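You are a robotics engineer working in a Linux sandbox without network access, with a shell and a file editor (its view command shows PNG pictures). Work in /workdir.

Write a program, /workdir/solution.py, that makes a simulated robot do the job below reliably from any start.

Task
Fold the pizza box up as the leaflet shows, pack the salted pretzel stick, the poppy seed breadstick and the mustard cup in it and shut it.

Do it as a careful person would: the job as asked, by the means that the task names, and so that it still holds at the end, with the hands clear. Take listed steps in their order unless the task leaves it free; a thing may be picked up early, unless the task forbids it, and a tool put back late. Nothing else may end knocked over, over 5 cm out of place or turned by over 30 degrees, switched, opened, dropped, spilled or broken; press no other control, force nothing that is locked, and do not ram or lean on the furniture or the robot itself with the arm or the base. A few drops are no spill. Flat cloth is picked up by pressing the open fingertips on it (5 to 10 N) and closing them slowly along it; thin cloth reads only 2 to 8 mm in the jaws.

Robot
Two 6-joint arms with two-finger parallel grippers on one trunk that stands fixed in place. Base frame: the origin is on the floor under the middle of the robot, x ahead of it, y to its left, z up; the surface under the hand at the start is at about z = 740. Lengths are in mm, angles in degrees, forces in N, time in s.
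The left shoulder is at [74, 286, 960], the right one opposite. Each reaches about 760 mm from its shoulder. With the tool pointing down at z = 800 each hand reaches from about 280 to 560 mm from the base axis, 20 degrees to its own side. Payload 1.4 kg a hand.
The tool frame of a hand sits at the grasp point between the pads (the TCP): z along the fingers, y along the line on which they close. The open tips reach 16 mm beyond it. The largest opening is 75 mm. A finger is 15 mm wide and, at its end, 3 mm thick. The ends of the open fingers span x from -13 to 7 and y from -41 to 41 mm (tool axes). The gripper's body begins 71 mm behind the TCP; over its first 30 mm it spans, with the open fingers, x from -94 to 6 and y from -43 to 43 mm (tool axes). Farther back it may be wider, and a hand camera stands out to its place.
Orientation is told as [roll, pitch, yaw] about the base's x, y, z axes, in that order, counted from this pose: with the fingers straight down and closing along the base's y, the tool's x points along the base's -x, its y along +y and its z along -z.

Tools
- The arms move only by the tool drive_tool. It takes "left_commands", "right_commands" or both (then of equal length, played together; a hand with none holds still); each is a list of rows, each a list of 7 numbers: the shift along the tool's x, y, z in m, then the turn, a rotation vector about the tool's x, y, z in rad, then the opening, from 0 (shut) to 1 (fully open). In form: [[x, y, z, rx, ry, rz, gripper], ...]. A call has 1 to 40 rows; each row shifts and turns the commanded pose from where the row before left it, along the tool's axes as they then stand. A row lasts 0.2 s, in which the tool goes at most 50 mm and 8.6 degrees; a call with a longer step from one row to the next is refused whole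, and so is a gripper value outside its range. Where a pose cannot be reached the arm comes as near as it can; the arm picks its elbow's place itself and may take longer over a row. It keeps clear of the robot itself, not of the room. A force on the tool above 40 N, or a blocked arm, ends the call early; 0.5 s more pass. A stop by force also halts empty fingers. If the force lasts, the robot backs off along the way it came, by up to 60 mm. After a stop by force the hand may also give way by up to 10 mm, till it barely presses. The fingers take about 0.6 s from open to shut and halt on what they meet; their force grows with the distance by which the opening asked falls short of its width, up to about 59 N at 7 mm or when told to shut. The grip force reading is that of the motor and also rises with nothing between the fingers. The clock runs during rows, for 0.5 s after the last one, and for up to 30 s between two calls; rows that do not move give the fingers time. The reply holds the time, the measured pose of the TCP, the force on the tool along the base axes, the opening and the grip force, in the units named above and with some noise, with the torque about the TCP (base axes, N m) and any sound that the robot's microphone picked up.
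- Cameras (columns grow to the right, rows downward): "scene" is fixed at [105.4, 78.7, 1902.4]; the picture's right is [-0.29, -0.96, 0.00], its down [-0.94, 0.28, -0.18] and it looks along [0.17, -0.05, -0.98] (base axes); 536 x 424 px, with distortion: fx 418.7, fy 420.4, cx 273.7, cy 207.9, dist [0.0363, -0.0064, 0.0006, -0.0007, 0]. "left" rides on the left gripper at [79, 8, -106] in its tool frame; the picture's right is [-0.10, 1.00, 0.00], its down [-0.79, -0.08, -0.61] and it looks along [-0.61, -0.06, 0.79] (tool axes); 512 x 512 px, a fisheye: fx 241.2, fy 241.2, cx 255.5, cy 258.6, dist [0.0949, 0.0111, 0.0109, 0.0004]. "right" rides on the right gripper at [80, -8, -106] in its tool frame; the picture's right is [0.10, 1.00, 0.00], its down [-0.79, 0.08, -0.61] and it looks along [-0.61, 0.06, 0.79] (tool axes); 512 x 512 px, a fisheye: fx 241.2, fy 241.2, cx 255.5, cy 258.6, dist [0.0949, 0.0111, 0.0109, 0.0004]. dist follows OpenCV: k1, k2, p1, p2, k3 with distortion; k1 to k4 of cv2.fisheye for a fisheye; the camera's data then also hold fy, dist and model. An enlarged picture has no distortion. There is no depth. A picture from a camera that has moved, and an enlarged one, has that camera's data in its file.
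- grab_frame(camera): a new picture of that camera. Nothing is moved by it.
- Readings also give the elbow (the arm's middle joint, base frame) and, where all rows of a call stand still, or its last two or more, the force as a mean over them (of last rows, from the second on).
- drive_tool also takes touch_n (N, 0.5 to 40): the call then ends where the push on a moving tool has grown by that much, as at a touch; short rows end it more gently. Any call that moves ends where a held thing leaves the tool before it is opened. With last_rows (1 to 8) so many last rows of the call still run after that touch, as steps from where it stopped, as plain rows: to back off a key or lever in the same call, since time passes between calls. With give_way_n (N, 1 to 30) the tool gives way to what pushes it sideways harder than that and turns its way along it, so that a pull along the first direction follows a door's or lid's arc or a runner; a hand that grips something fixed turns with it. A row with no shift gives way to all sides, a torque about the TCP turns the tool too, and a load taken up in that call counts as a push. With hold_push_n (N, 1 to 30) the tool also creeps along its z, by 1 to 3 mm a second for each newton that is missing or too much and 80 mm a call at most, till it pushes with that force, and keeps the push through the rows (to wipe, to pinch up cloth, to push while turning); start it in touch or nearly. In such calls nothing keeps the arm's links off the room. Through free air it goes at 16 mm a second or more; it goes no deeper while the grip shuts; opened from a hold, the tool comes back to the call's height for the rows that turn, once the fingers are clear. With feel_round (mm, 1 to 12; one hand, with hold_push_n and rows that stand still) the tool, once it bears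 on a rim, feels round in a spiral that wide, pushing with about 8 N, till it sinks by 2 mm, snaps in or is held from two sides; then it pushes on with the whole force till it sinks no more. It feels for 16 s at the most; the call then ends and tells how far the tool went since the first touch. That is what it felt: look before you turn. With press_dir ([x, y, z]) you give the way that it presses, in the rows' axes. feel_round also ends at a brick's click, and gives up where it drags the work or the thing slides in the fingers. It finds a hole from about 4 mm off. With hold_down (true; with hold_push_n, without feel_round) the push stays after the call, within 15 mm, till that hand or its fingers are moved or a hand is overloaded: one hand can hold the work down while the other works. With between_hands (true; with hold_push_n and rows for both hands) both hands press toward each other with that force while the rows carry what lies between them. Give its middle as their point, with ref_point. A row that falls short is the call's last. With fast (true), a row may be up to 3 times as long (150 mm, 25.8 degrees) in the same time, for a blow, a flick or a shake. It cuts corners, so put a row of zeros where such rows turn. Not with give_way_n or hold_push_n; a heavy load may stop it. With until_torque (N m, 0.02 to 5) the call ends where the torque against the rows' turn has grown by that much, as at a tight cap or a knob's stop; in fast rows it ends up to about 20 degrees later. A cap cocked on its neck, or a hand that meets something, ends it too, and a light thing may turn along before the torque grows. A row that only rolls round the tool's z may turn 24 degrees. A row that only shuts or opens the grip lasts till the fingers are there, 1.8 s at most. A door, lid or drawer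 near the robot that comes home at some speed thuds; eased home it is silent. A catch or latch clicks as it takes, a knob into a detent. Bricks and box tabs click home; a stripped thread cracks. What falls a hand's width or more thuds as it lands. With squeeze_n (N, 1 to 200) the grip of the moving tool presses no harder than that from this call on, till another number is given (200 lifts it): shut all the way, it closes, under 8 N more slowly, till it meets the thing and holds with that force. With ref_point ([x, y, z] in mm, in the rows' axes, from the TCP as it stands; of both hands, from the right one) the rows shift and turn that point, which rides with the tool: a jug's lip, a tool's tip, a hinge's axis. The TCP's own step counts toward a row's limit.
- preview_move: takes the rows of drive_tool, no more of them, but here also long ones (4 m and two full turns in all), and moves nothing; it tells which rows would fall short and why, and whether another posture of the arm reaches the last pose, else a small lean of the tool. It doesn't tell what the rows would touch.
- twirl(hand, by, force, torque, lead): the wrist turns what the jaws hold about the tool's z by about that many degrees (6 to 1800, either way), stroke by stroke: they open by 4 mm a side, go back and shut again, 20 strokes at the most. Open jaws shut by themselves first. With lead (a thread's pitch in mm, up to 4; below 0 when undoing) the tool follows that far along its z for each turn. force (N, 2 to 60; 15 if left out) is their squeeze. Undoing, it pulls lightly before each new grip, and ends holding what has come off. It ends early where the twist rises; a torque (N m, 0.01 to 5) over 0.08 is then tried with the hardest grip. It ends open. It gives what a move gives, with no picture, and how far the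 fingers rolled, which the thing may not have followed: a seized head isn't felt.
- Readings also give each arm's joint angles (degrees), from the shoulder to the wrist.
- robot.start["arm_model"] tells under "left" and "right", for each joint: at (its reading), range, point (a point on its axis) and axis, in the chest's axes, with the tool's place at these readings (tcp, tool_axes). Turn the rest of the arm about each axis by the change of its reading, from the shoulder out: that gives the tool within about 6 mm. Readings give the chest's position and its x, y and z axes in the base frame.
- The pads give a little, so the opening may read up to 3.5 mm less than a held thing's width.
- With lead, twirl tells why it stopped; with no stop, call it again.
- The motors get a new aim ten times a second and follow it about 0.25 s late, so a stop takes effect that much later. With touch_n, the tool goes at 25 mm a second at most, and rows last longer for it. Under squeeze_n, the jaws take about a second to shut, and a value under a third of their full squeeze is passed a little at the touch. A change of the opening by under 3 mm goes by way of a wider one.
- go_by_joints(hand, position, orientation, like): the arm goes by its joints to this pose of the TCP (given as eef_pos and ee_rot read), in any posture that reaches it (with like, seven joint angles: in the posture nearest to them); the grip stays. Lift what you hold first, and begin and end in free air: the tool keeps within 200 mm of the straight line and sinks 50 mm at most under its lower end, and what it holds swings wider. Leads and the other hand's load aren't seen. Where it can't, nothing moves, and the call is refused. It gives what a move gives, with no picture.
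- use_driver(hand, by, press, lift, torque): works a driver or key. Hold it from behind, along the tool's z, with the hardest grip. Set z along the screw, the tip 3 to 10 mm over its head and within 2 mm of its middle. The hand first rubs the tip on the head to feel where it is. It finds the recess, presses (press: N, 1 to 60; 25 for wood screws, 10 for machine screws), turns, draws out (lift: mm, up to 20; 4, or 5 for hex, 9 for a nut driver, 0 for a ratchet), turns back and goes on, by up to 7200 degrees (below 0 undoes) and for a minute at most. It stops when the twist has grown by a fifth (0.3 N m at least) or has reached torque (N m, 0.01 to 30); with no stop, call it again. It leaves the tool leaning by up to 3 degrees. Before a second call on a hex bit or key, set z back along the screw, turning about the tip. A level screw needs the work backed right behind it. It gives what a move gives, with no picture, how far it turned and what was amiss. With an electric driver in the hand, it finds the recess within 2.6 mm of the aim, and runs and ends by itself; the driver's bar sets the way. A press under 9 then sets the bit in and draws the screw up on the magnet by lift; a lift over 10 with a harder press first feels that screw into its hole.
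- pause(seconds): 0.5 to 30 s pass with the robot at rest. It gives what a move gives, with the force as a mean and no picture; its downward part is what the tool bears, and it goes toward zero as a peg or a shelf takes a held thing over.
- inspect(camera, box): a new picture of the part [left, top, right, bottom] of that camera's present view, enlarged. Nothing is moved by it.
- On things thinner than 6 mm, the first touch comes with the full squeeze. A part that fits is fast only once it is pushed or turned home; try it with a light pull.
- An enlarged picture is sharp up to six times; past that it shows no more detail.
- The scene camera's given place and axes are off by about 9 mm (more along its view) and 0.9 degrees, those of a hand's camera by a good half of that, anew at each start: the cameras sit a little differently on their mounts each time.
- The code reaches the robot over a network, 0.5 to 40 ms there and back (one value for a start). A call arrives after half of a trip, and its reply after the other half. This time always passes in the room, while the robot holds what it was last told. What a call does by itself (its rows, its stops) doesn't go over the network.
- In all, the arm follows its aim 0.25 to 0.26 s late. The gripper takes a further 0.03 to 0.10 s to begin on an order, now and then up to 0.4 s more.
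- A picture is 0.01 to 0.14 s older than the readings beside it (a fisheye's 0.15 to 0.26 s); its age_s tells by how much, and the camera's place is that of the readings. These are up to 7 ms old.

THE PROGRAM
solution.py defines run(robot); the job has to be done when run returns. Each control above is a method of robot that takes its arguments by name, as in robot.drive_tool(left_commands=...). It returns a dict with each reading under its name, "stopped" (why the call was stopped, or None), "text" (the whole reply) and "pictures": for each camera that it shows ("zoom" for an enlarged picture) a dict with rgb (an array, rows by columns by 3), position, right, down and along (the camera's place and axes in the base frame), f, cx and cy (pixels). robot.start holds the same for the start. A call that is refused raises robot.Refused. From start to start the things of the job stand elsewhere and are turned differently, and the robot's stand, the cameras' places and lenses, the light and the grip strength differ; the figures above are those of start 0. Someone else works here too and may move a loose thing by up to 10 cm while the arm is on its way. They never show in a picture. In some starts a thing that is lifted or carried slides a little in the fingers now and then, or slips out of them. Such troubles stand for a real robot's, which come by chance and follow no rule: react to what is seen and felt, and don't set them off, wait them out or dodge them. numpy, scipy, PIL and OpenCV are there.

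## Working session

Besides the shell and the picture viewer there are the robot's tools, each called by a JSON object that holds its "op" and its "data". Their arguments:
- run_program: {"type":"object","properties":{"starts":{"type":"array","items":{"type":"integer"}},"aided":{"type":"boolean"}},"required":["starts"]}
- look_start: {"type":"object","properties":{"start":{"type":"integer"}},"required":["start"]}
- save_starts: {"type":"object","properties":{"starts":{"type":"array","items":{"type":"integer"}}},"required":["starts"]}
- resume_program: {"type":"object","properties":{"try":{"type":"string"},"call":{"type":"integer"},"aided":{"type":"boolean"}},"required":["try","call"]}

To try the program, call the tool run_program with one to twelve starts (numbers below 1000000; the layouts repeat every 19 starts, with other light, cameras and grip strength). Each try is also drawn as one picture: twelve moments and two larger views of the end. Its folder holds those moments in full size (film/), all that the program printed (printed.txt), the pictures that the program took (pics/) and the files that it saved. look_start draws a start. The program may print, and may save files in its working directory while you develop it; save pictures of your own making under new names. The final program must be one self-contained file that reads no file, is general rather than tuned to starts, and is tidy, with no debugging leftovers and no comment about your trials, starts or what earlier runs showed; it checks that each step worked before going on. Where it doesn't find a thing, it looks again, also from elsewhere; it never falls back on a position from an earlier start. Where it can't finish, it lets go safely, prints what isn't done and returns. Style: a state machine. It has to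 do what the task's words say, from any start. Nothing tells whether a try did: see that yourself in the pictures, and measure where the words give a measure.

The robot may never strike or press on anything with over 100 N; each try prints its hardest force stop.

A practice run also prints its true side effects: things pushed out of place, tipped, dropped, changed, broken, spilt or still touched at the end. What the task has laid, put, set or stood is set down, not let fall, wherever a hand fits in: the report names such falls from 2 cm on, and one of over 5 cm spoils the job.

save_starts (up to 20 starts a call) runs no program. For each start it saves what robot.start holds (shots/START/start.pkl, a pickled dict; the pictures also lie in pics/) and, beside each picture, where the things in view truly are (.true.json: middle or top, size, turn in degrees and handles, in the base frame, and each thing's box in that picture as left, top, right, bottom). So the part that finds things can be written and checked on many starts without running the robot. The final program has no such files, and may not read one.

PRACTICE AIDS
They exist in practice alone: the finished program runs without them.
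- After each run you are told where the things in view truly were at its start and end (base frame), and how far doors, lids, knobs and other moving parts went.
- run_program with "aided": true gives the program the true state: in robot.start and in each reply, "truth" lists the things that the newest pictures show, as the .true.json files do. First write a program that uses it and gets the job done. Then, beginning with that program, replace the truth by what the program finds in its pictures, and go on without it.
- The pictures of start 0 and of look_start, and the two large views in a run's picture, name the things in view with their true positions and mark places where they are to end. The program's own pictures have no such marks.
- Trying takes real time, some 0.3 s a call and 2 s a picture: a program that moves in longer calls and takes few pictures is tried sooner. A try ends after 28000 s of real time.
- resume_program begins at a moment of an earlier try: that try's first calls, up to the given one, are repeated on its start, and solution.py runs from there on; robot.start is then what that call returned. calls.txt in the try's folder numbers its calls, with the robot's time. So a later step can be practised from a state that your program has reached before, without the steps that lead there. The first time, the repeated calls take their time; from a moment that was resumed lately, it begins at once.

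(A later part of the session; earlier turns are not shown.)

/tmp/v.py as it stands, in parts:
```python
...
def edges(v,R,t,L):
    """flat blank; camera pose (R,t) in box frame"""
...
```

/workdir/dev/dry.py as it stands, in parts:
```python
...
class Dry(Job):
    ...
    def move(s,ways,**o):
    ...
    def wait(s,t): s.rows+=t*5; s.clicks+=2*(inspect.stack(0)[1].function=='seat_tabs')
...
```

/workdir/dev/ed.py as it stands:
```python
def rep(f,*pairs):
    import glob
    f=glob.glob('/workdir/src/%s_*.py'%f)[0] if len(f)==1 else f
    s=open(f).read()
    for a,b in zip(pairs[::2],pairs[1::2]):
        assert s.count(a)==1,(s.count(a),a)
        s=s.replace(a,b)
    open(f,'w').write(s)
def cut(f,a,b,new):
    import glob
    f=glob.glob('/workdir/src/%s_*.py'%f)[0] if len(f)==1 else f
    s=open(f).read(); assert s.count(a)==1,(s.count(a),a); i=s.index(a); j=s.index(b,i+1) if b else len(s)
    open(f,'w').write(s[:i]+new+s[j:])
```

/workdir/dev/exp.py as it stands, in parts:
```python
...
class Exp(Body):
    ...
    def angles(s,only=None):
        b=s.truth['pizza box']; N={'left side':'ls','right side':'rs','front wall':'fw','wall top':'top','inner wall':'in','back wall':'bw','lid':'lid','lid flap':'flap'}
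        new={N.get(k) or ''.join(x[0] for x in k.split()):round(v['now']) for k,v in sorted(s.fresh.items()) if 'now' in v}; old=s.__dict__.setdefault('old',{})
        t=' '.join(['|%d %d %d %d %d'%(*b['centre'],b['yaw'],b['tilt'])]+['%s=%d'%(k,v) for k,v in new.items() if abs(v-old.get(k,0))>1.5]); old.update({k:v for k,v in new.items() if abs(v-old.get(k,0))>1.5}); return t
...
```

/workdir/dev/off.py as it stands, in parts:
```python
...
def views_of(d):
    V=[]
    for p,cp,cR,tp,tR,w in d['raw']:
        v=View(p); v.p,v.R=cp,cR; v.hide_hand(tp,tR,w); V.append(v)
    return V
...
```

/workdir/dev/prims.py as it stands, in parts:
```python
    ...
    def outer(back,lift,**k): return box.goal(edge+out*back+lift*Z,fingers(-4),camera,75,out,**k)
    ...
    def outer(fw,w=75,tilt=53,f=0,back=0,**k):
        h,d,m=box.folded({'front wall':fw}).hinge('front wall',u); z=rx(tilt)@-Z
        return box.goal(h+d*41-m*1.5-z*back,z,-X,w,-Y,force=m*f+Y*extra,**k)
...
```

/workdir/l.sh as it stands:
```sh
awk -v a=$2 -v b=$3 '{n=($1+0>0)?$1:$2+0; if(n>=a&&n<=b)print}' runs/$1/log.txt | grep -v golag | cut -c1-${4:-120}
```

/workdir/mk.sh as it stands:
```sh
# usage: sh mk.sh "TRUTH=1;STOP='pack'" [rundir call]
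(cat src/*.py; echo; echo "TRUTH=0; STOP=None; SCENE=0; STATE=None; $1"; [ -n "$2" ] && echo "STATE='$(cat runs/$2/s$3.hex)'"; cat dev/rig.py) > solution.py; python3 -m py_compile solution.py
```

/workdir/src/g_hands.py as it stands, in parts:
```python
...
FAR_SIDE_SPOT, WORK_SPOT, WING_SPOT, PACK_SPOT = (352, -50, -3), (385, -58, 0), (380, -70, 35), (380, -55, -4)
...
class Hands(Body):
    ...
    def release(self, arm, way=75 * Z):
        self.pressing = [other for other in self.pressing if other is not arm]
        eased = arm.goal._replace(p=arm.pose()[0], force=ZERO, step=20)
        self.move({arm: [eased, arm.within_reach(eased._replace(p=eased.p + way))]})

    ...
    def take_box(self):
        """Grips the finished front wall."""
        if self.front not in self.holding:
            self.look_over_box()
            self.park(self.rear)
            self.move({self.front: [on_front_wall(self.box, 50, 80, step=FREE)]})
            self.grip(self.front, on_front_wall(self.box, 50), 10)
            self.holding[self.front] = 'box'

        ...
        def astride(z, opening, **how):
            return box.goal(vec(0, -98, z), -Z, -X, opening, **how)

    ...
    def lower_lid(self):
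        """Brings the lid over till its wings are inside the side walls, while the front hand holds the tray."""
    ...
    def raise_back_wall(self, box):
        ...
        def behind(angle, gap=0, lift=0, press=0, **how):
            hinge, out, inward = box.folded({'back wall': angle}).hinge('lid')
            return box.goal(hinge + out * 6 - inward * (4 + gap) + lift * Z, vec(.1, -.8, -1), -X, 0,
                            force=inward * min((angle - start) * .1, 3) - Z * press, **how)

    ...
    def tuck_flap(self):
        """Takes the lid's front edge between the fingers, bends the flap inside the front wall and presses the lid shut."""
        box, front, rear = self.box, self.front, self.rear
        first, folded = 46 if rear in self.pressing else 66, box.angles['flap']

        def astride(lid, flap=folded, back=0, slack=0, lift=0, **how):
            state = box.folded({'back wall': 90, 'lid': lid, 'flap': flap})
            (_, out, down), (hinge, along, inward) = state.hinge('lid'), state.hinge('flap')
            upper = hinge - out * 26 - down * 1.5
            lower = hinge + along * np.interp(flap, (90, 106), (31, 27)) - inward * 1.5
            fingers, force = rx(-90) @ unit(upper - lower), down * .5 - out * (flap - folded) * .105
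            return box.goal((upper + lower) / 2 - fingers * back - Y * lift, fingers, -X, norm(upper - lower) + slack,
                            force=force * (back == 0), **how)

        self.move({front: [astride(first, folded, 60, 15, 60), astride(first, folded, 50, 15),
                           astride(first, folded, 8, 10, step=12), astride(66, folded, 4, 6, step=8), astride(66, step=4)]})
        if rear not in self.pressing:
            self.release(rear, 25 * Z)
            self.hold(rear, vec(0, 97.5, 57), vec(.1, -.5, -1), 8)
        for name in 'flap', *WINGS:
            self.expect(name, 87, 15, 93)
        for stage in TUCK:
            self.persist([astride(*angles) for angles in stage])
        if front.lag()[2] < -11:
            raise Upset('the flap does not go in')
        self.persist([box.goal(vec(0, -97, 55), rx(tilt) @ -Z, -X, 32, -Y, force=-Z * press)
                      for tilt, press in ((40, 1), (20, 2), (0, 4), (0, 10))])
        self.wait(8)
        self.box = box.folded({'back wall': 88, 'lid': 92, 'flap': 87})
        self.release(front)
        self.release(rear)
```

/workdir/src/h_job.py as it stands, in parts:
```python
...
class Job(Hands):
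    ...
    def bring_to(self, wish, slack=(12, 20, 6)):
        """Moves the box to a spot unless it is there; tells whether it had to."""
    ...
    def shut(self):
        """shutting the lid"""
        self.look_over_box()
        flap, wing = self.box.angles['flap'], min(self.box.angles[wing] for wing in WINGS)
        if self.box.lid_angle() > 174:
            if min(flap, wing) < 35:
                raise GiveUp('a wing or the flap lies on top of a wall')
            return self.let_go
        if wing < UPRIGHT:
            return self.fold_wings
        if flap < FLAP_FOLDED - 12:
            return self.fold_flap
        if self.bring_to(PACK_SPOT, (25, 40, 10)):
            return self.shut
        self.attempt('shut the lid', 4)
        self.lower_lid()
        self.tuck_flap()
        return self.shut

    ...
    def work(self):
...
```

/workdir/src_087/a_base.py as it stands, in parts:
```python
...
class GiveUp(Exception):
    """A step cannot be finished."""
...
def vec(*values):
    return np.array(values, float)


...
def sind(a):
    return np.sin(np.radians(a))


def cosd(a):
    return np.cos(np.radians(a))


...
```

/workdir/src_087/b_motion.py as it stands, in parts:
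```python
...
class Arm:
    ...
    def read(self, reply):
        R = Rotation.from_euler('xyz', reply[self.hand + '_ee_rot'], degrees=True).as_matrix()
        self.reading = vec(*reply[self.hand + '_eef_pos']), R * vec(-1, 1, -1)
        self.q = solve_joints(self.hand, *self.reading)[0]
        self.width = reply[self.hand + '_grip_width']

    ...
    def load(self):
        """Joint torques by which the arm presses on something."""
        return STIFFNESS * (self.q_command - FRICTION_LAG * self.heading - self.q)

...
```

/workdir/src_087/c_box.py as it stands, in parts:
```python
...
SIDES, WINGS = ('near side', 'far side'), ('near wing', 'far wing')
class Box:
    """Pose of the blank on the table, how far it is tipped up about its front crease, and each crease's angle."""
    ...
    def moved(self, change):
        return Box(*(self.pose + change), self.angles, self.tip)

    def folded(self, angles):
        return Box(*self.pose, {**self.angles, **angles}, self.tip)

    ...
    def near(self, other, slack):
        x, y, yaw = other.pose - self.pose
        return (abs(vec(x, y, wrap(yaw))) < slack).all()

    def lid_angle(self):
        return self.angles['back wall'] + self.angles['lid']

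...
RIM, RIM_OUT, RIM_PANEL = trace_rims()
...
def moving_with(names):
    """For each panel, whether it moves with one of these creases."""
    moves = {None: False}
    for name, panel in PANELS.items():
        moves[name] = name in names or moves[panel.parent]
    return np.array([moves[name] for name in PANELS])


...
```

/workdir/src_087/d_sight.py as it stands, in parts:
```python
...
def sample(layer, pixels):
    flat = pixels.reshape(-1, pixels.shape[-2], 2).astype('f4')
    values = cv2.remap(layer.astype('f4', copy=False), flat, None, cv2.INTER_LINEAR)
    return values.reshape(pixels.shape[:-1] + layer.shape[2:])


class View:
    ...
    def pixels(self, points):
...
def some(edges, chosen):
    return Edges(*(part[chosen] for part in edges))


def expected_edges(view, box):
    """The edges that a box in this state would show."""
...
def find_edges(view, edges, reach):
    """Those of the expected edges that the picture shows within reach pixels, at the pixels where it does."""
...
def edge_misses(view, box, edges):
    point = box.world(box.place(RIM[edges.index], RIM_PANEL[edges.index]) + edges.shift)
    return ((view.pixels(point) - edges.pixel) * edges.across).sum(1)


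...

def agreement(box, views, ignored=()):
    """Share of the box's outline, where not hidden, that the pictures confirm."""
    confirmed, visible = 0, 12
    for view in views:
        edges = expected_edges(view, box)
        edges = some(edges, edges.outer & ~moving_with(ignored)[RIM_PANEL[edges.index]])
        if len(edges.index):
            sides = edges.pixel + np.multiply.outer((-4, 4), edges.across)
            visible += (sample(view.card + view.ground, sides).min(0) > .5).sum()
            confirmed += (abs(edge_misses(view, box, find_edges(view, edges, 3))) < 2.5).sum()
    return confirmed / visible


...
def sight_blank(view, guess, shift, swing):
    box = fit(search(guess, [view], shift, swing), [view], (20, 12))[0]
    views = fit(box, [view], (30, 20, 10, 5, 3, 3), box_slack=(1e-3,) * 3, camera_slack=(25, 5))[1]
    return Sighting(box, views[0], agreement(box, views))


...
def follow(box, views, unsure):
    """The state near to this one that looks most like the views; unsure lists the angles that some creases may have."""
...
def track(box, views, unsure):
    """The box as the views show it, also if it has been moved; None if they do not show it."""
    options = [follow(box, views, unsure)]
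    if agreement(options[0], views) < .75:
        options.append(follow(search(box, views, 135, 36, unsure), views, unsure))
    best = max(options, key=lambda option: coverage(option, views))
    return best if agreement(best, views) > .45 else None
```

```bash
cd /workdir && sh l.sh 090_start44 585 900 150; cat dev/off.py; cat dev/sh.py; ls dev
```

```text
 look 756 [380.6 -54.7 -4.1] bw=53 lid=46 flap=58 nW=93 fW=77 ERR [-13.7 3.6 1. ] nW+5 lid-5 top+6 in-6 flap-9 fbe+8 fW-11 | nbe=89 nW=88 nfe=90 ns=89
 758 hold r(-3 -93 57) L(3 -4 -1) F(0 2 -15)15 w0.0 
 760 raise_ba l(0 136 46) L(0 -1 3) F(0 0 0)4 w0.0 H15 
 762 raise_ba l(0 102 56) L(0 -2 4) F(0 -2 -5)9 w0.0 H15 bw=90
 764 release r(-1 -133 102) L(-1 -1 -1) F(0 0 0)2 w0.0 H9 lid=54
 764 tuck_fla r(-1 -133 102) L(-1 -1 -1) F(0 0 0)2 w0.0 H9 
UPSET 764 Upset('the right hand cannot reach [375. -141. 989.]') tuck_flap
 766 recover l(-1 102 55) L(0 0 0) F(0 -1 -11)14 w0.0 bw=85 lid=60 box=(393, -63, -5, 0)
 768 recover r(0 -133 102) L(0 -1 0) F(0 0 0)2 w19.9 H12 
 770 release r(0 -166 170) L(-1 0 0) F(0 0 0)2 w19.9 H13 
 772 recover l(-1 102 55) L(1 0 -1) F(0 -1 -11)13 w0.0 
 774 release l(-3 130 123) L(-1 3 2) F(0 1 1)4 w0.0 bw=51 lid=51 box=(393, -65, -5, 0)
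 look 779 [379.2 -61.3 -3.6] bw=51 lid=46 ERR [-13.9 3.7 1.2] nW+5 lid-4 top+6 in-6 flap-9 fbe+7 fW-11 | 
 781 hold r(-3 -93 57) L(3 -4 -1) F(0 2 -14)15 w0.0 
 783 raise_ba l(1 136 43) L(-1 1 5) F(0 1 2)4 w0.0 H16 bw=53
 785 raise_ba l(0 104 54) L(0 -4 6) F(0 -2 -4)9 w0.0 H16 bw=90
 787 release r(-2 -132 103) L(-1 -1 -1) F(0 0 0)2 w0.0 H8 
 787 tuck_fla r(-2 -132 103) L(-1 -1 -1) F(0 0 0)2 w0.0 H8 
UPSET 787 Upset('the right hand cannot reach [375. -148. 989.]') tuck_flap
 789 recover l(-1 109 51) L(1 -5 2) F(0 -2 -11)14 w0.0 bw=77 lid=53 box=(391, -71, -4, 0)
 791 recover r(-1 -132 103) L(0 -1 -1) F(0 0 0)1 w19.9 H14 
 793 release r(0 -165 171) L(0 0 -1) F(0 0 0)3 w19.9 H14 
 795 recover l(-1 111 50) L(2 -7 3) F(0 -3 -12)14 w0.0 bw=74
 797 release l(-3 138 118) L(-2 3 2) F(0 1 1)3 w0.0 bw=51 lid=51 box=(392, -76, -5, 0)
 look 802 [379.2 -61.3 -3.6] bw=47 lid=38 ERR [-12.4 14.7 1.3] nW+5 lid-13 top+5 in-6 flap-9 fbe+7 fW-11 bw-4 | 
UPSET 802 Lost('the box is not in sight') look_over_box
 804 recover l(48 225 296) L(-2 2 1) F(0 1 0)11 w19.9 
 806 release l(50 221 293) L(-2 4 3) F(0 1 2)4 w19.9 
 808 recover r(1 -140 161) L(-1 0 0) F(0 0 0)1 w19.9 
 810 release r(1 -153 241) L(0 1 -1) F(0 0 -1)3 w19.9 
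import sys
exec(''.join(open('/workdir/src/'+f).read() for f in sorted(__import__('os').listdir('/workdir/src')) if f.endswith('.py')))
np.set_printoptions(precision=1,suppress=True,linewidth=200)
def seg(a,b,n=12): return np.linspace(a,b,n)
def hand_points(w):
    P=[]
    for s in (1,-1):
        for x0,x1 in ((6,6),(-4,-77)):
            P+= [seg((x0,s*(w/2+3),16),(x1,s*(w/2+(25 if x1>0 else 12)),-71),20), seg((x0,s*(w/2+1),16),(x1,s*(w/2+1),-71),20)]
        for x in (6,-94): P.append(seg((x,s*43,-71),(x,s*43,-130),6))
        P.append(seg((6,s*43,-71),(-94,s*43,-71)))
    P.append(seg((0,0,-130),(85,0,-115)))
    P.append(np.array([(88+a,b,-112+c) for a in (-18,18) for b in (-20,20) for c in (-18,18)]))
    return np.vstack(P)
def clearance(box,g,names):
    P=box.local(g.p+hand_points(g.opening)@g.R.T); best=1e9
    for n in names:
        R,t=box.frame(n); Q=(P-t)@R; poly=np.array(PANELS[n].outline,np.float32)
        d=np.array([max(0,-cv2.pointPolygonTest(poly,(float(q[0]),float(q[1])),True)) for q in Q])
        best=min(best,np.hypot(d,Q[:,2]).min())
    return best
def trunk(g):
    P=g.p+hand_points(g.opening)@g.R.T
    d=np.hypot(np.maximum(P[:,0]-163,0),np.maximum(abs(P[:,2]-860)-12,0)).min()
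    for s in (1,-1): d=min(d,np.hypot(np.maximum(np.hypot(P[:,0]-60,P[:,1]-300*s)-60,0),np.maximum(P[:,2]-1010,0)).min())
    return d
import pickle,json,glob,time
def truth(f):
    T=json.load(open(f)); T=T if isinstance(T,list) else T['things']; return {t['name']:t for t in T}
def draw(view,box,scale=1):
    im=cv2.resize(np.clip(view.image*np.where(view.seen,1,.5)[...,None],0,255).astype('u1'),None,fx=scale,fy=scale); e=expected_edges(view,box)
    for p,o in zip(e.pixel,e.outer): cv2.circle(im,tuple(int(c) for c in ((p+.5)*scale)),1,(255,0,0) if o else (0,0,255),-1)
    return im
def save(ims,cols):
    ims=list(ims); ims+=[0*ims[0]]*(-len(ims)%cols); cv2.imwrite('/workdir/m.png',np.vstack([np.hstack(ims[i:i+cols]) for i in range(0,len(ims),cols)])[...,::-1])
def pic(f):
    d=json.load(open(f[:-3]+'json')); d={k:np.array(v) if isinstance(v,list) else v for k,v in d.items()}; d['rgb']=cv2.imread(f)[...,::-1]; return d
def views_of(d):
    V=[]
    for p,cp,cR,tp,tR,w in d['raw']:
        v=View(p); v.p,v.R=cp,cR; v.hide_hand(tp,tR,w); V.append(v)
    return V
def looks(run,kind='look'):
    return [pickle.load(open(f,'rb')) for f in sorted(glob.glob(f'/workdir/runs/{run}/{kind}*.pkl'),key=lambda f:int(re.findall(r'\d+',f)[-1]))]
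# show looks: sh.py run:n[:t] ...   (t = draw true angles, f = tracked)
exec(open('/workdir/dev/off.py').read())
ims=[]
for a in sys.argv[1:]:
    r,n,*t=a.split(':'); d=pickle.load(open(glob.glob(f'/workdir/runs/{r}/look{n}.pkl')[0],'rb')); V=views_of(d); b=Box(*d['prior'])
    if t==['t']: b=b.folded(d['true'][3])
    if t==['f']: b=follow(b,V,d['unsure']); print(b.pose,{k:round(b.angles[k]) for k in d['unsure']})
    print(a,'%.2f'%agreement(b,V)); ims+=[draw(v,b)[:400,40:472] for v in V]
save(ims,min(len(ims),3))
CAL.pkl
arm1.py
cal12.py
clear.py
dry.py
easel.py
ed.py
ev.py
exp.py
fit12.pkl
fit18.pkl
fit4.pkl
lib0.py
lib1.py
off.py
offline_cal.py
prims.py
prims_079.py
prims_inner_first.py
rect.png
rig.py
rig2.py
sh.py
sum.py
th.py
th2.py
tp.py
vis1.py
```

```bash
cd /workdir && python3 dev/sh.py 089_start44:623:f 090_start44:802:f
```

```text
[382.8 -56.2  -4.2] {}
089_start44:623:f 0.44
[380.2 -75.2  -3.9] {'back wall': 47, 'lid': 54}
090_start44:802:f 0.40
```

View /workdir/m.png

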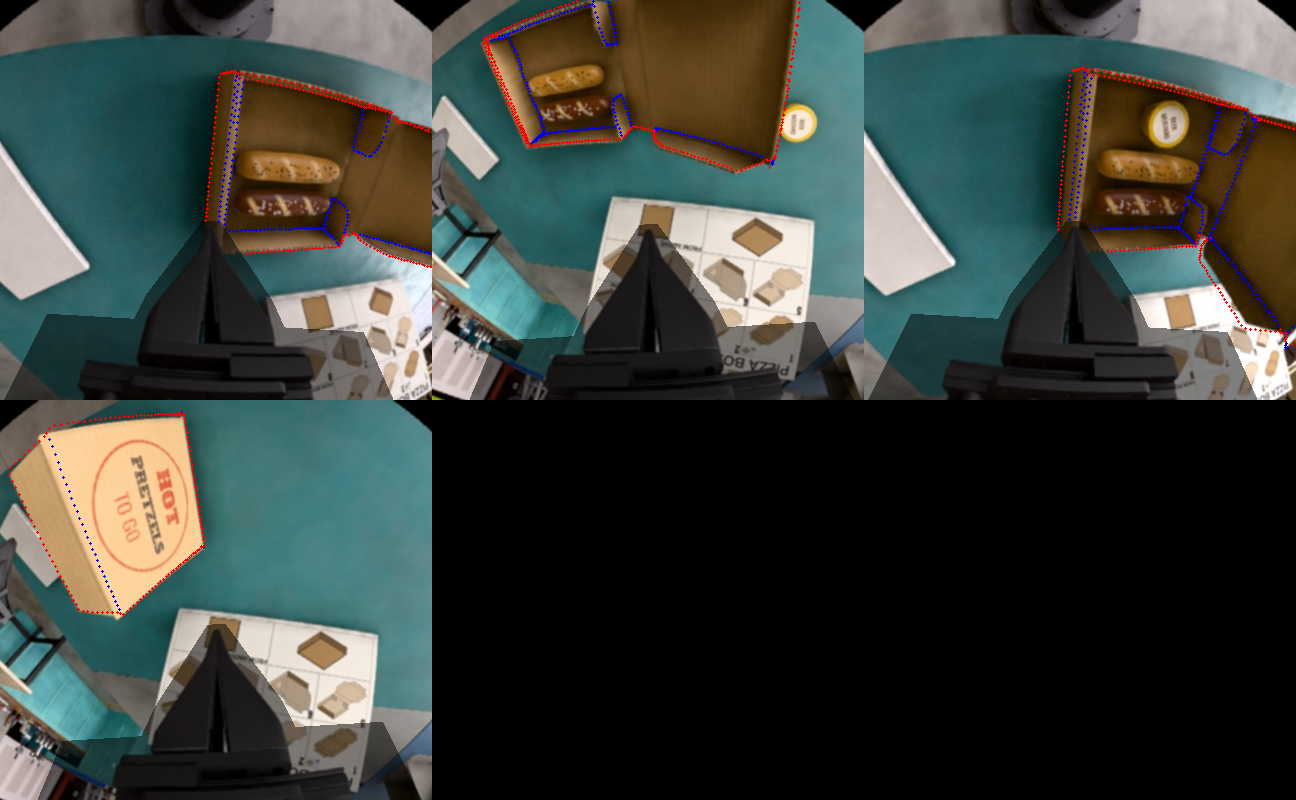

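```bash
cd /workdir && nproc && cat > t.py <<'EOF'
exec(open('/workdir/dev/off.py').read())
from multiprocessing import Pool
cv2.setNumThreads(1)
def B(box,views,reach,tol):
    c,v=0,12
    for view in views:
        e=expected_edges(view,box); e=some(e,e.outer)
        if len(e.index):
            sides=e.pixel+np.multiply.outer((-4,4),e.across); v+=(sample(view.card+view.ground,sides).min(0)>.5).sum()
            c+=(abs(edge_misses(view,box,find_edges(view,e,reach)))<tol).sum()
    return c/v
def C(box,views):
    c,v=0,12
    for view in views:
        e=expected_edges(view,box); e=some(e,e.outer)
        if len(e.index):
            sides=e.pixel+np.multiply.outer((-4,7),e.across); ok=sample(view.card+view.ground,sides).min(0)>.5; v+=ok.sum()
            i,o=sample(view.card,sides)>.5; c+=(ok&i&~o).sum()
    return c/v
def one(f):
    d=pickle.load(open(f,'rb')); V=views_of(d); b=Box(*d['prior'])
    if not d['true']: return None
    b=b.folded({k:d['true'][3].get(k,b.angles[k]) for k in d['unsure']}); b=follow(b,V,{})
    rng=np.random.default_rng(d['n']); a=rng.uniform(0,360); r=rng.uniform(35,100)
    w=follow(b.moved(vec(r*cosd(a),r*sind(a),rng.normal()*5)),V,{})
    ph='shut' if b.lid_angle()>170 else 'lidup' if b.lid_angle()>70 else 'bw' if b.angles['back wall']>12 else 'tray' if b.angles['front wall']>80 else 'early'
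    return f[14:],ph+' '+d['who'],[(B(x,V,3,2.5),B(x,V,5,5),C(x,V)) for x in (b,w)],w.near(b,(6,6,2))
F=sorted(glob.glob('/workdir/runs/08[5-7]*/look*.pkl'))
with Pool(4) as p: R=[r for r in p.map(one,F,8) if r]
np.set_printoptions(precision=2)
for ph in sorted({r[1] for r in R}):
    g=np.array([r[2][0] for r in R if r[1]==ph]); w=np.array([r[2][1] for r in R if r[1]==ph and not r[3]]+[(0,0,0)])
    print(ph,len(g),'good min',g.min(0),'p5',np.percentile(g,5,axis=0),'med',np.median(g,0),'| bad med',np.median(w,0),'p95',np.percentile(w,95,axis=0))
print([(r[0],np.round(r[2][0],2).tolist()) for r in sorted(R,key=lambda r:r[2][0][2])[:8]])
EOF
time python3 t.py
```

```text
2
bw look_along_lid 80 good min [0.47 0.63 0.63] p5 [0.56 0.69 0.7 ] med [0.73 0.82 0.81] | bad med [0.09 0.14 0.13] p95 [0.27 0.37 0.39]
bw look_over_box 136 good min [0.12 0.2  0.2 ] p5 [0.68 0.87 0.83] med [0.8  0.94 0.95] | bad med [0.16 0.19 0.2 ] p95 [0.3  0.41 0.45]
bw put_down 59 good min [0.4  0.5  0.51] p5 [0.59 0.62 0.71] med [0.74 0.78 0.86] | bad med [0.06 0.09 0.1 ] p95 [0.33 0.38 0.44]
early fold_front_wall 48 good min [0.62 0.68 0.74] p5 [0.69 0.74 0.79] med [0.78 0.81 0.83] | bad med [0.12 0.17 0.18] p95 [0.37 0.42 0.47]
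early fold_sides 95 good min [0.57 0.59 0.66] p5 [0.6  0.65 0.73] med [0.79 0.81 0.82] | bad med [0.12 0.16 0.16] p95 [0.33 0.37 0.38]
early look_over_box 311 good min [0.14 0.23 0.23] p5 [0.82 0.87 0.88] med [0.95 0.97 0.94] | bad med [0.11 0.15 0.15] p95 [0.38 0.46 0.47]
lidup look_over_box 22 good min [0.22 0.39 0.34] p5 [0.48 0.69 0.86] med [0.72 0.84 0.92] | bad med [0.09 0.14 0.14] p95 [0.32 0.54 0.56]
shut look_over_box 12 good min [0.73 0.84 0.85] p5 [0.74 0.87 0.91] med [0.83 0.95 0.97] | bad med [0.25 0.29 0.31] p95 [0.31 0.39 0.43]
tray fold_front_wall 3 good min [0.66 0.71 0.73] p5 [0.68 0.72 0.74] med [0.77 0.82 0.82] | bad med [0.01 0.01 0.03] p95 [0.2  0.22 0.24]
tray look_along_lid 13 good min [0.38 0.73 0.71] p5 [0.54 0.74 0.74] med [0.7  0.85 0.86] | bad med [0.17 0.3  0.32] p95 [0.44 0.54 0.53]
tray look_over_box 24 good min [0.66 0.77 0.76] p5 [0.67 0.79 0.78] med [0.85 0.98 0.96] | bad med [0.15 0.18 0.18] p95 [0.57 0.7  0.65]
[('087_start44/look650.pkl', [0.12, 0.2, 0.2]), ('087_start43/look197.pkl', [0.14, 0.23, 0.23]), ('087_start44/look779.pkl', [0.22, 0.39, 0.34]), ('085_start21/look659.pkl', [0.49, 0.5, 0.51]), ('087_start44/look622.pkl', [0.4, 0.51, 0.55]), ('085_start21/look695.pkl', [0.61, 0.62, 0.62]), ('085_start21/look565.pkl', [0.56, 0.67, 0.63]), ('085_start21/look571.pkl', [0.63, 0.66, 0.64])]
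real	1m29.003s
user	2m50.510s
sys	0m4.102s
```

```bash
cd /workdir && cat > e.py <<'EOF'
exec(open('dev/ed.py').read())
rep('d','''def agreement(box, views, ignored=()):
    """Share of the box's outline, where not hidden, that the pictures confirm."""''','''def agreement(box, views, reach):
    """Share of the box's outline, where not hidden, that the pictures confirm within reach pixels."""''',
"some(edges, edges.outer & ~moving_with(ignored)[RIM_PANEL[edges.index]])","some(edges, edges.outer)",
"find_edges(view, edges, 3))) < 2.5)","find_edges(view, edges, reach))) < reach - .5)",
"views[0], agreement(box, views))","views[0], agreement(box, views, 3))",
"agreement(options[0], views) < .75","agreement(options[0], views, 6) < .82",
"agreement(best, views) > .45","agreement(best, views, 6) > .5")
rep('g','''        self.move({front: [astride(first, folded, 60, 15, 60), astride(first, folded, 50, 15),
                           astride(first, folded, 8, 10, step=12), astride(66, folded, 4, 6, step=8), astride(66, step=4)]})
''','''        approach = astride(first, folded, 60, 15, 60), astride(first, folded, 50, 15), astride(first, folded, 8, 10, step=12)
        self.move({front: [*map(front.within_reach, approach), astride(66, folded, 4, 6, step=8), astride(66, step=4)]})
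''',"first, folded = 46 if rear in self.pressing","first, folded = 44 if rear in self.pressing","hinge + out * 6 - inward * (4 + gap)","hinge + out * 9 - inward * (4 + gap)")
EOF
python3 e.py; cat > t.py <<'EOF'
import sys; sys.argv=['x']
exec(open('/workdir/dev/dry.py').read())
for n in range(19):
    d=Dry(n); d.work(); d.worst={}
    for bw,lid in (53,50),(45,36):
        d.box=d.box.folded({'back wall':bw,'lid':lid,'flap':60}); d.lower_lid(); d.tuck_flap()
    print(n,d.worst)
EOF
python3 t.py; sh mk.sh "SCENE=1" 087_start44 751
```

```text
0 {}
1 {}
2 {}
3 {}
4 {}
5 {}
6 {}
7 {}
8 {}
9 {}
10 {}
11 {}
12 {}
13 {}
14 {}
15 {}
16 {}
17 {}
18 {}
```

{"op": "resume_program", "data": {"try": "087_start44", "call": 751, "aided": true}}

```text
start 44: the program ran to its end; ended at 937 s after 37 calls; force stops 0; side effects: none; picture: runs/091_start44/film.png
truly, at the start (base frame, mm): pizza box middle [475.0, -68.0, 741.0], turned 11.0 degrees; salted pretzel stick middle [445.0, -466.0, 766.0], turned -161.0 degrees; pizza box inside top [475.0, -67.0, 743.0], turned 11.0 degrees; poppy seed breadstick middle [425.0, -399.0, 766.0], turned -166.0 degrees; mustard cup middle [480.0, 383.0, 755.0], turned 0.0 degrees; pizza box left back ear middle [330.0, 32.0, 741.0], turned to 0.0 degrees (shut 90.0, open 0.0); pizza box left lid wing middle [315.0, 157.0, 741.0], turned to 0.0 degrees (shut 90.0, open 0.0); pizza box left front ear middle [381.0, -218.0, 741.0], turned to -0.0 degrees (shut 90.0, open 0.0); pizza box left side middle [355.0, -93.0, 741.0], turned to 0.0 degrees (shut 90.0, open 0.0); pizza box back wall middle [450.0, 56.0, 741.0], turned to -0.0 degrees (shut 90.0, open 0.0); pizza box lid middle [425.0, 176.0, 741.0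], turned to 0.0 degrees (shut 90.0, open 0.0); pizza box front wall middle [500.0, -193.0, 741.0], turned to -0.0 degrees (shut 90.0, open 0.0); pizza box wall top middle [506.0, -221.0, 741.0], turned to -0.0 degrees (shut 90.0, open 0.0); pizza box inner wall middle [512.0, -249.0, 741.0], turned to 0.0 degrees (shut 90.0, open 0.0); white serving board middle [435.0, -433.0, 746.0], turned 107.0 degrees; pizza box lid flap middle [402.0, 291.0, 741.0], turned to 0.0 degrees (shut 90.0, open 0.0)
truly, at the end (base frame, mm): pizza box middle [394.0, -62.0, 741.0], turned -5.0 degrees; pizza box inside top [394.0, -60.0, 743.0], turned -5.0 degrees; white serving board middle [434.0, -432.0, 746.0], turned 107.0 degrees; pizza box wall top middle [386.0, -160.0, 793.0], turned to 84.1 degrees (shut 90.0, open 0.0); pizza box front wall middle [386.0, -163.0, 767.0], turned to 89.5 degrees (shut 90.0, open 0.0); pizza box lid flap middle [387.0, -152.0, 778.0], turned to 88.8 degrees (shut 90.0, open 0.0); pizza box inner wall middle [386.0, -156.0, 768.0], turned to 95.1 degrees (shut 90.0, open 0.0)
truly, parts that move: pizza box left back ear turns from 90 (shut) to 0 (open) degrees: 0 at the start, 0 to 90.1 on the way, 90 at the end; pizza box left lid wing turns from 90 (shut) to 0 (open) degrees: 0 at the start, 0 to 88 on the way, 87.9 at the end; pizza box left front ear turns from 90 (shut) to 0 (open) degrees: -0 at the start, -0 to -0 on the way, -0 at the end; pizza box left side turns from 90 (shut) to 0 (open) degrees: 0 at the start, 0 to 89.2 on the way, 89.2 at the end; pizza box back wall turns from 90 (shut) to 0 (open) degrees: -0 at the start, -0 to 90.5 on the way, 87.5 at the end; pizza box lid turns from 90 (shut) to 0 (open) degrees: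 0 at the start, 0 to 91.1 on the way, 90.6 at the end; pizza box front wall turns from 90 (shut) to 0 (open) degrees: -0 at the start, -0 to 90.5 on the way, 89.5 at the end; pizza box wall top turns from 90 (shut) to 0 (open) degrees: -0 at the start, -0 to 84.1 on the way, 84.1 at the end
dict_values([2]) t 937 cpu 7 clicks 2
```

```bash
cd /workdir && sh l.sh 091_start44 585 900 150
```

```text
 look 756 [380.6 -55.2 -4.1] bw=54 lid=46 flap=59 nW=87 fW=85 ERR [-13.8 3. 1.1] lid-5 top+6 in-6 flap-8 fbe+8 fW-3 | nbe=89 nW=88 nfe=90 ns=89 bw=53 
 758 hold r(-3 -93 57) L(3 -4 -1) F(0 1 -14)15 w0.0 
 760 raise_ba l(0 134 49) L(0 0 3) F(0 0 0)5 w0.0 H15 bw=55
 762 raise_ba l(-1 101 57) L(1 -3 4) F(0 -3 -5)7 w0.0 H16 bw=90 lid=55
 764 release r(-2 -134 103) L(-1 0 -1) F(0 1 -1)4 w0.0 H7 
 766 tuck_fla r(-1 -76 118) L(1 0 0) F(0 0 0)2 w50.7 H6 lid=66
 768 tuck_fla r(-2 -70 103) L(2 -2 1) F(0 2 -1)5 w42.1 H6 lid=70 flap=96
 770 tuck_fla r(-3 -66 100) L(3 -3 2) F(0 3 0)3 w34.3 H8 flap=114
 772 tuck_fla r(-2 -70 76) L(2 -4 1) F(0 3 0)5 w34.3 H7 lid=79
 774 tuck_fla r(-3 -71 64) L(3 -5 1) F(0 2 0)2 w35.9 H8 lid=82
 776 tuck_fla r(0 -94 53) L(0 -3 2) F(0 -1 -8)11 w32.4 H6 lid=91 flap=89 box=(394, -61, -5, 0)
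 779 release r(-1 -93 130) L(1 -1 -1) F(0 0 0)2 w32.4 H6 
 781 release l(-1 96 131) L(-1 2 0) F(0 1 0)4 w0.0 bw=88
 look 786 [383.1 -57.6 -4.2] bw=88 lid=89 flap=67 nW=79 fW=61 ERR [-10.9 4.2 0.5] nW-9 top+5 in-6 flap-21 fW-27 | 
```

```bash
cd /workdir && cat > e.py <<'EOF'
exec(open('dev/ed.py').read())
rep('g','''        self.wait(8)
        self.box = box.folded({'back wall': 88, 'lid': 92, 'flap': 87})
        self.release(front)
        self.release(rear)
''','''        self.box = box.folded({'back wall': 88, 'lid': 92, 'flap': 87})
        self.release(rear)
        self.wait(7)
        self.release(front)
''')
cut('h',"        flap, wing = self.box.angles['flap']","        if self.bring_to(PACK_SPOT, (25",'''        flattest = min('flap', *WINGS, key=self.box.angles.get)
        if self.box.angles[flattest] < 38:
            if self.box.lid_angle() > 150:
                raise GiveUp(f'the {flattest} lies on top of a wall')
            return self.fold_wings
        if self.box.lid_angle() > 174:
            return self.let_go
''')
EOF
python3 e.py; sed -i 's/agreement(b,V)/agreement(b,V,6)/' dev/sh.py; python3 dev/dry.py 2>&1 | grep -v "{}" | grep -v "{'sight_from .': ([^)]*)}"; sh mk.sh "SCENE=1"; cat dev/sum.py
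```

```text
# summary of logs: sum.py runprefix
import sys,re,glob,numpy as np
for d in sorted(glob.glob(f'/workdir/runs/{sys.argv[1]}*')):
    L=open(d+'/log.txt').read().split('\n'); out=[]; E=[]; ang={}; st=''
    for l in L:
        m=re.search(r'look (\d+) .*ERR \[(.*?)\]',l)
        if m: E.append(list(map(float,m[2].split())))
    off=np.median(E,0) if E else 0
    for l in L:
        tail=l.split('|')[-1] if 'look' in l else l
        ang.update(re.findall(r'(\w+)=(-?\d+)',tail))
        if l.startswith('=='): st=l.split()[1].replace('fold_','')[:5]; out.append(st if not out or st not in out else '+')
        elif l.startswith('UPSET'): out.append('<%s>'%l[6:70])
        elif '!!' in l and 'click' not in l: out.append('<%s>'%l[4:90])
        elif 'click' in l: out.append('c'*l.count('click'))
        elif l.startswith(' thing'):
            if ' None ' in l or float(re.search(r' (\d\.\d\d) ',l)[1])<.7: out.append('(%s)'%l[1:32])
        elif 'ERR' in l:
            m=re.search(r'look (\d+) \[.*?\](.*)ERR \[(.*?)\](.*)\|',l); e=np.array(list(map(float,m[3].split())))-off
            bad=[k+v for k,v in re.findall(r'(\w+)([+-]\d+)',m[4]) if k+'=' in m[2] and abs(int(v))>6]
            if bad or abs(e*(1,1,2.5)).max()>3.5: out.append('(%s %s %s)'%(m[1],e.round().astype(int),' '.join(bad)))
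    print(d.split('/')[-1],re.sub(' +',' ',' '.join(out)).replace(' +','+'),'END',*('%s=%s'%(k,ang.get(k)) for k in('top','in','bw','lid','flap','nW','fW')))
```

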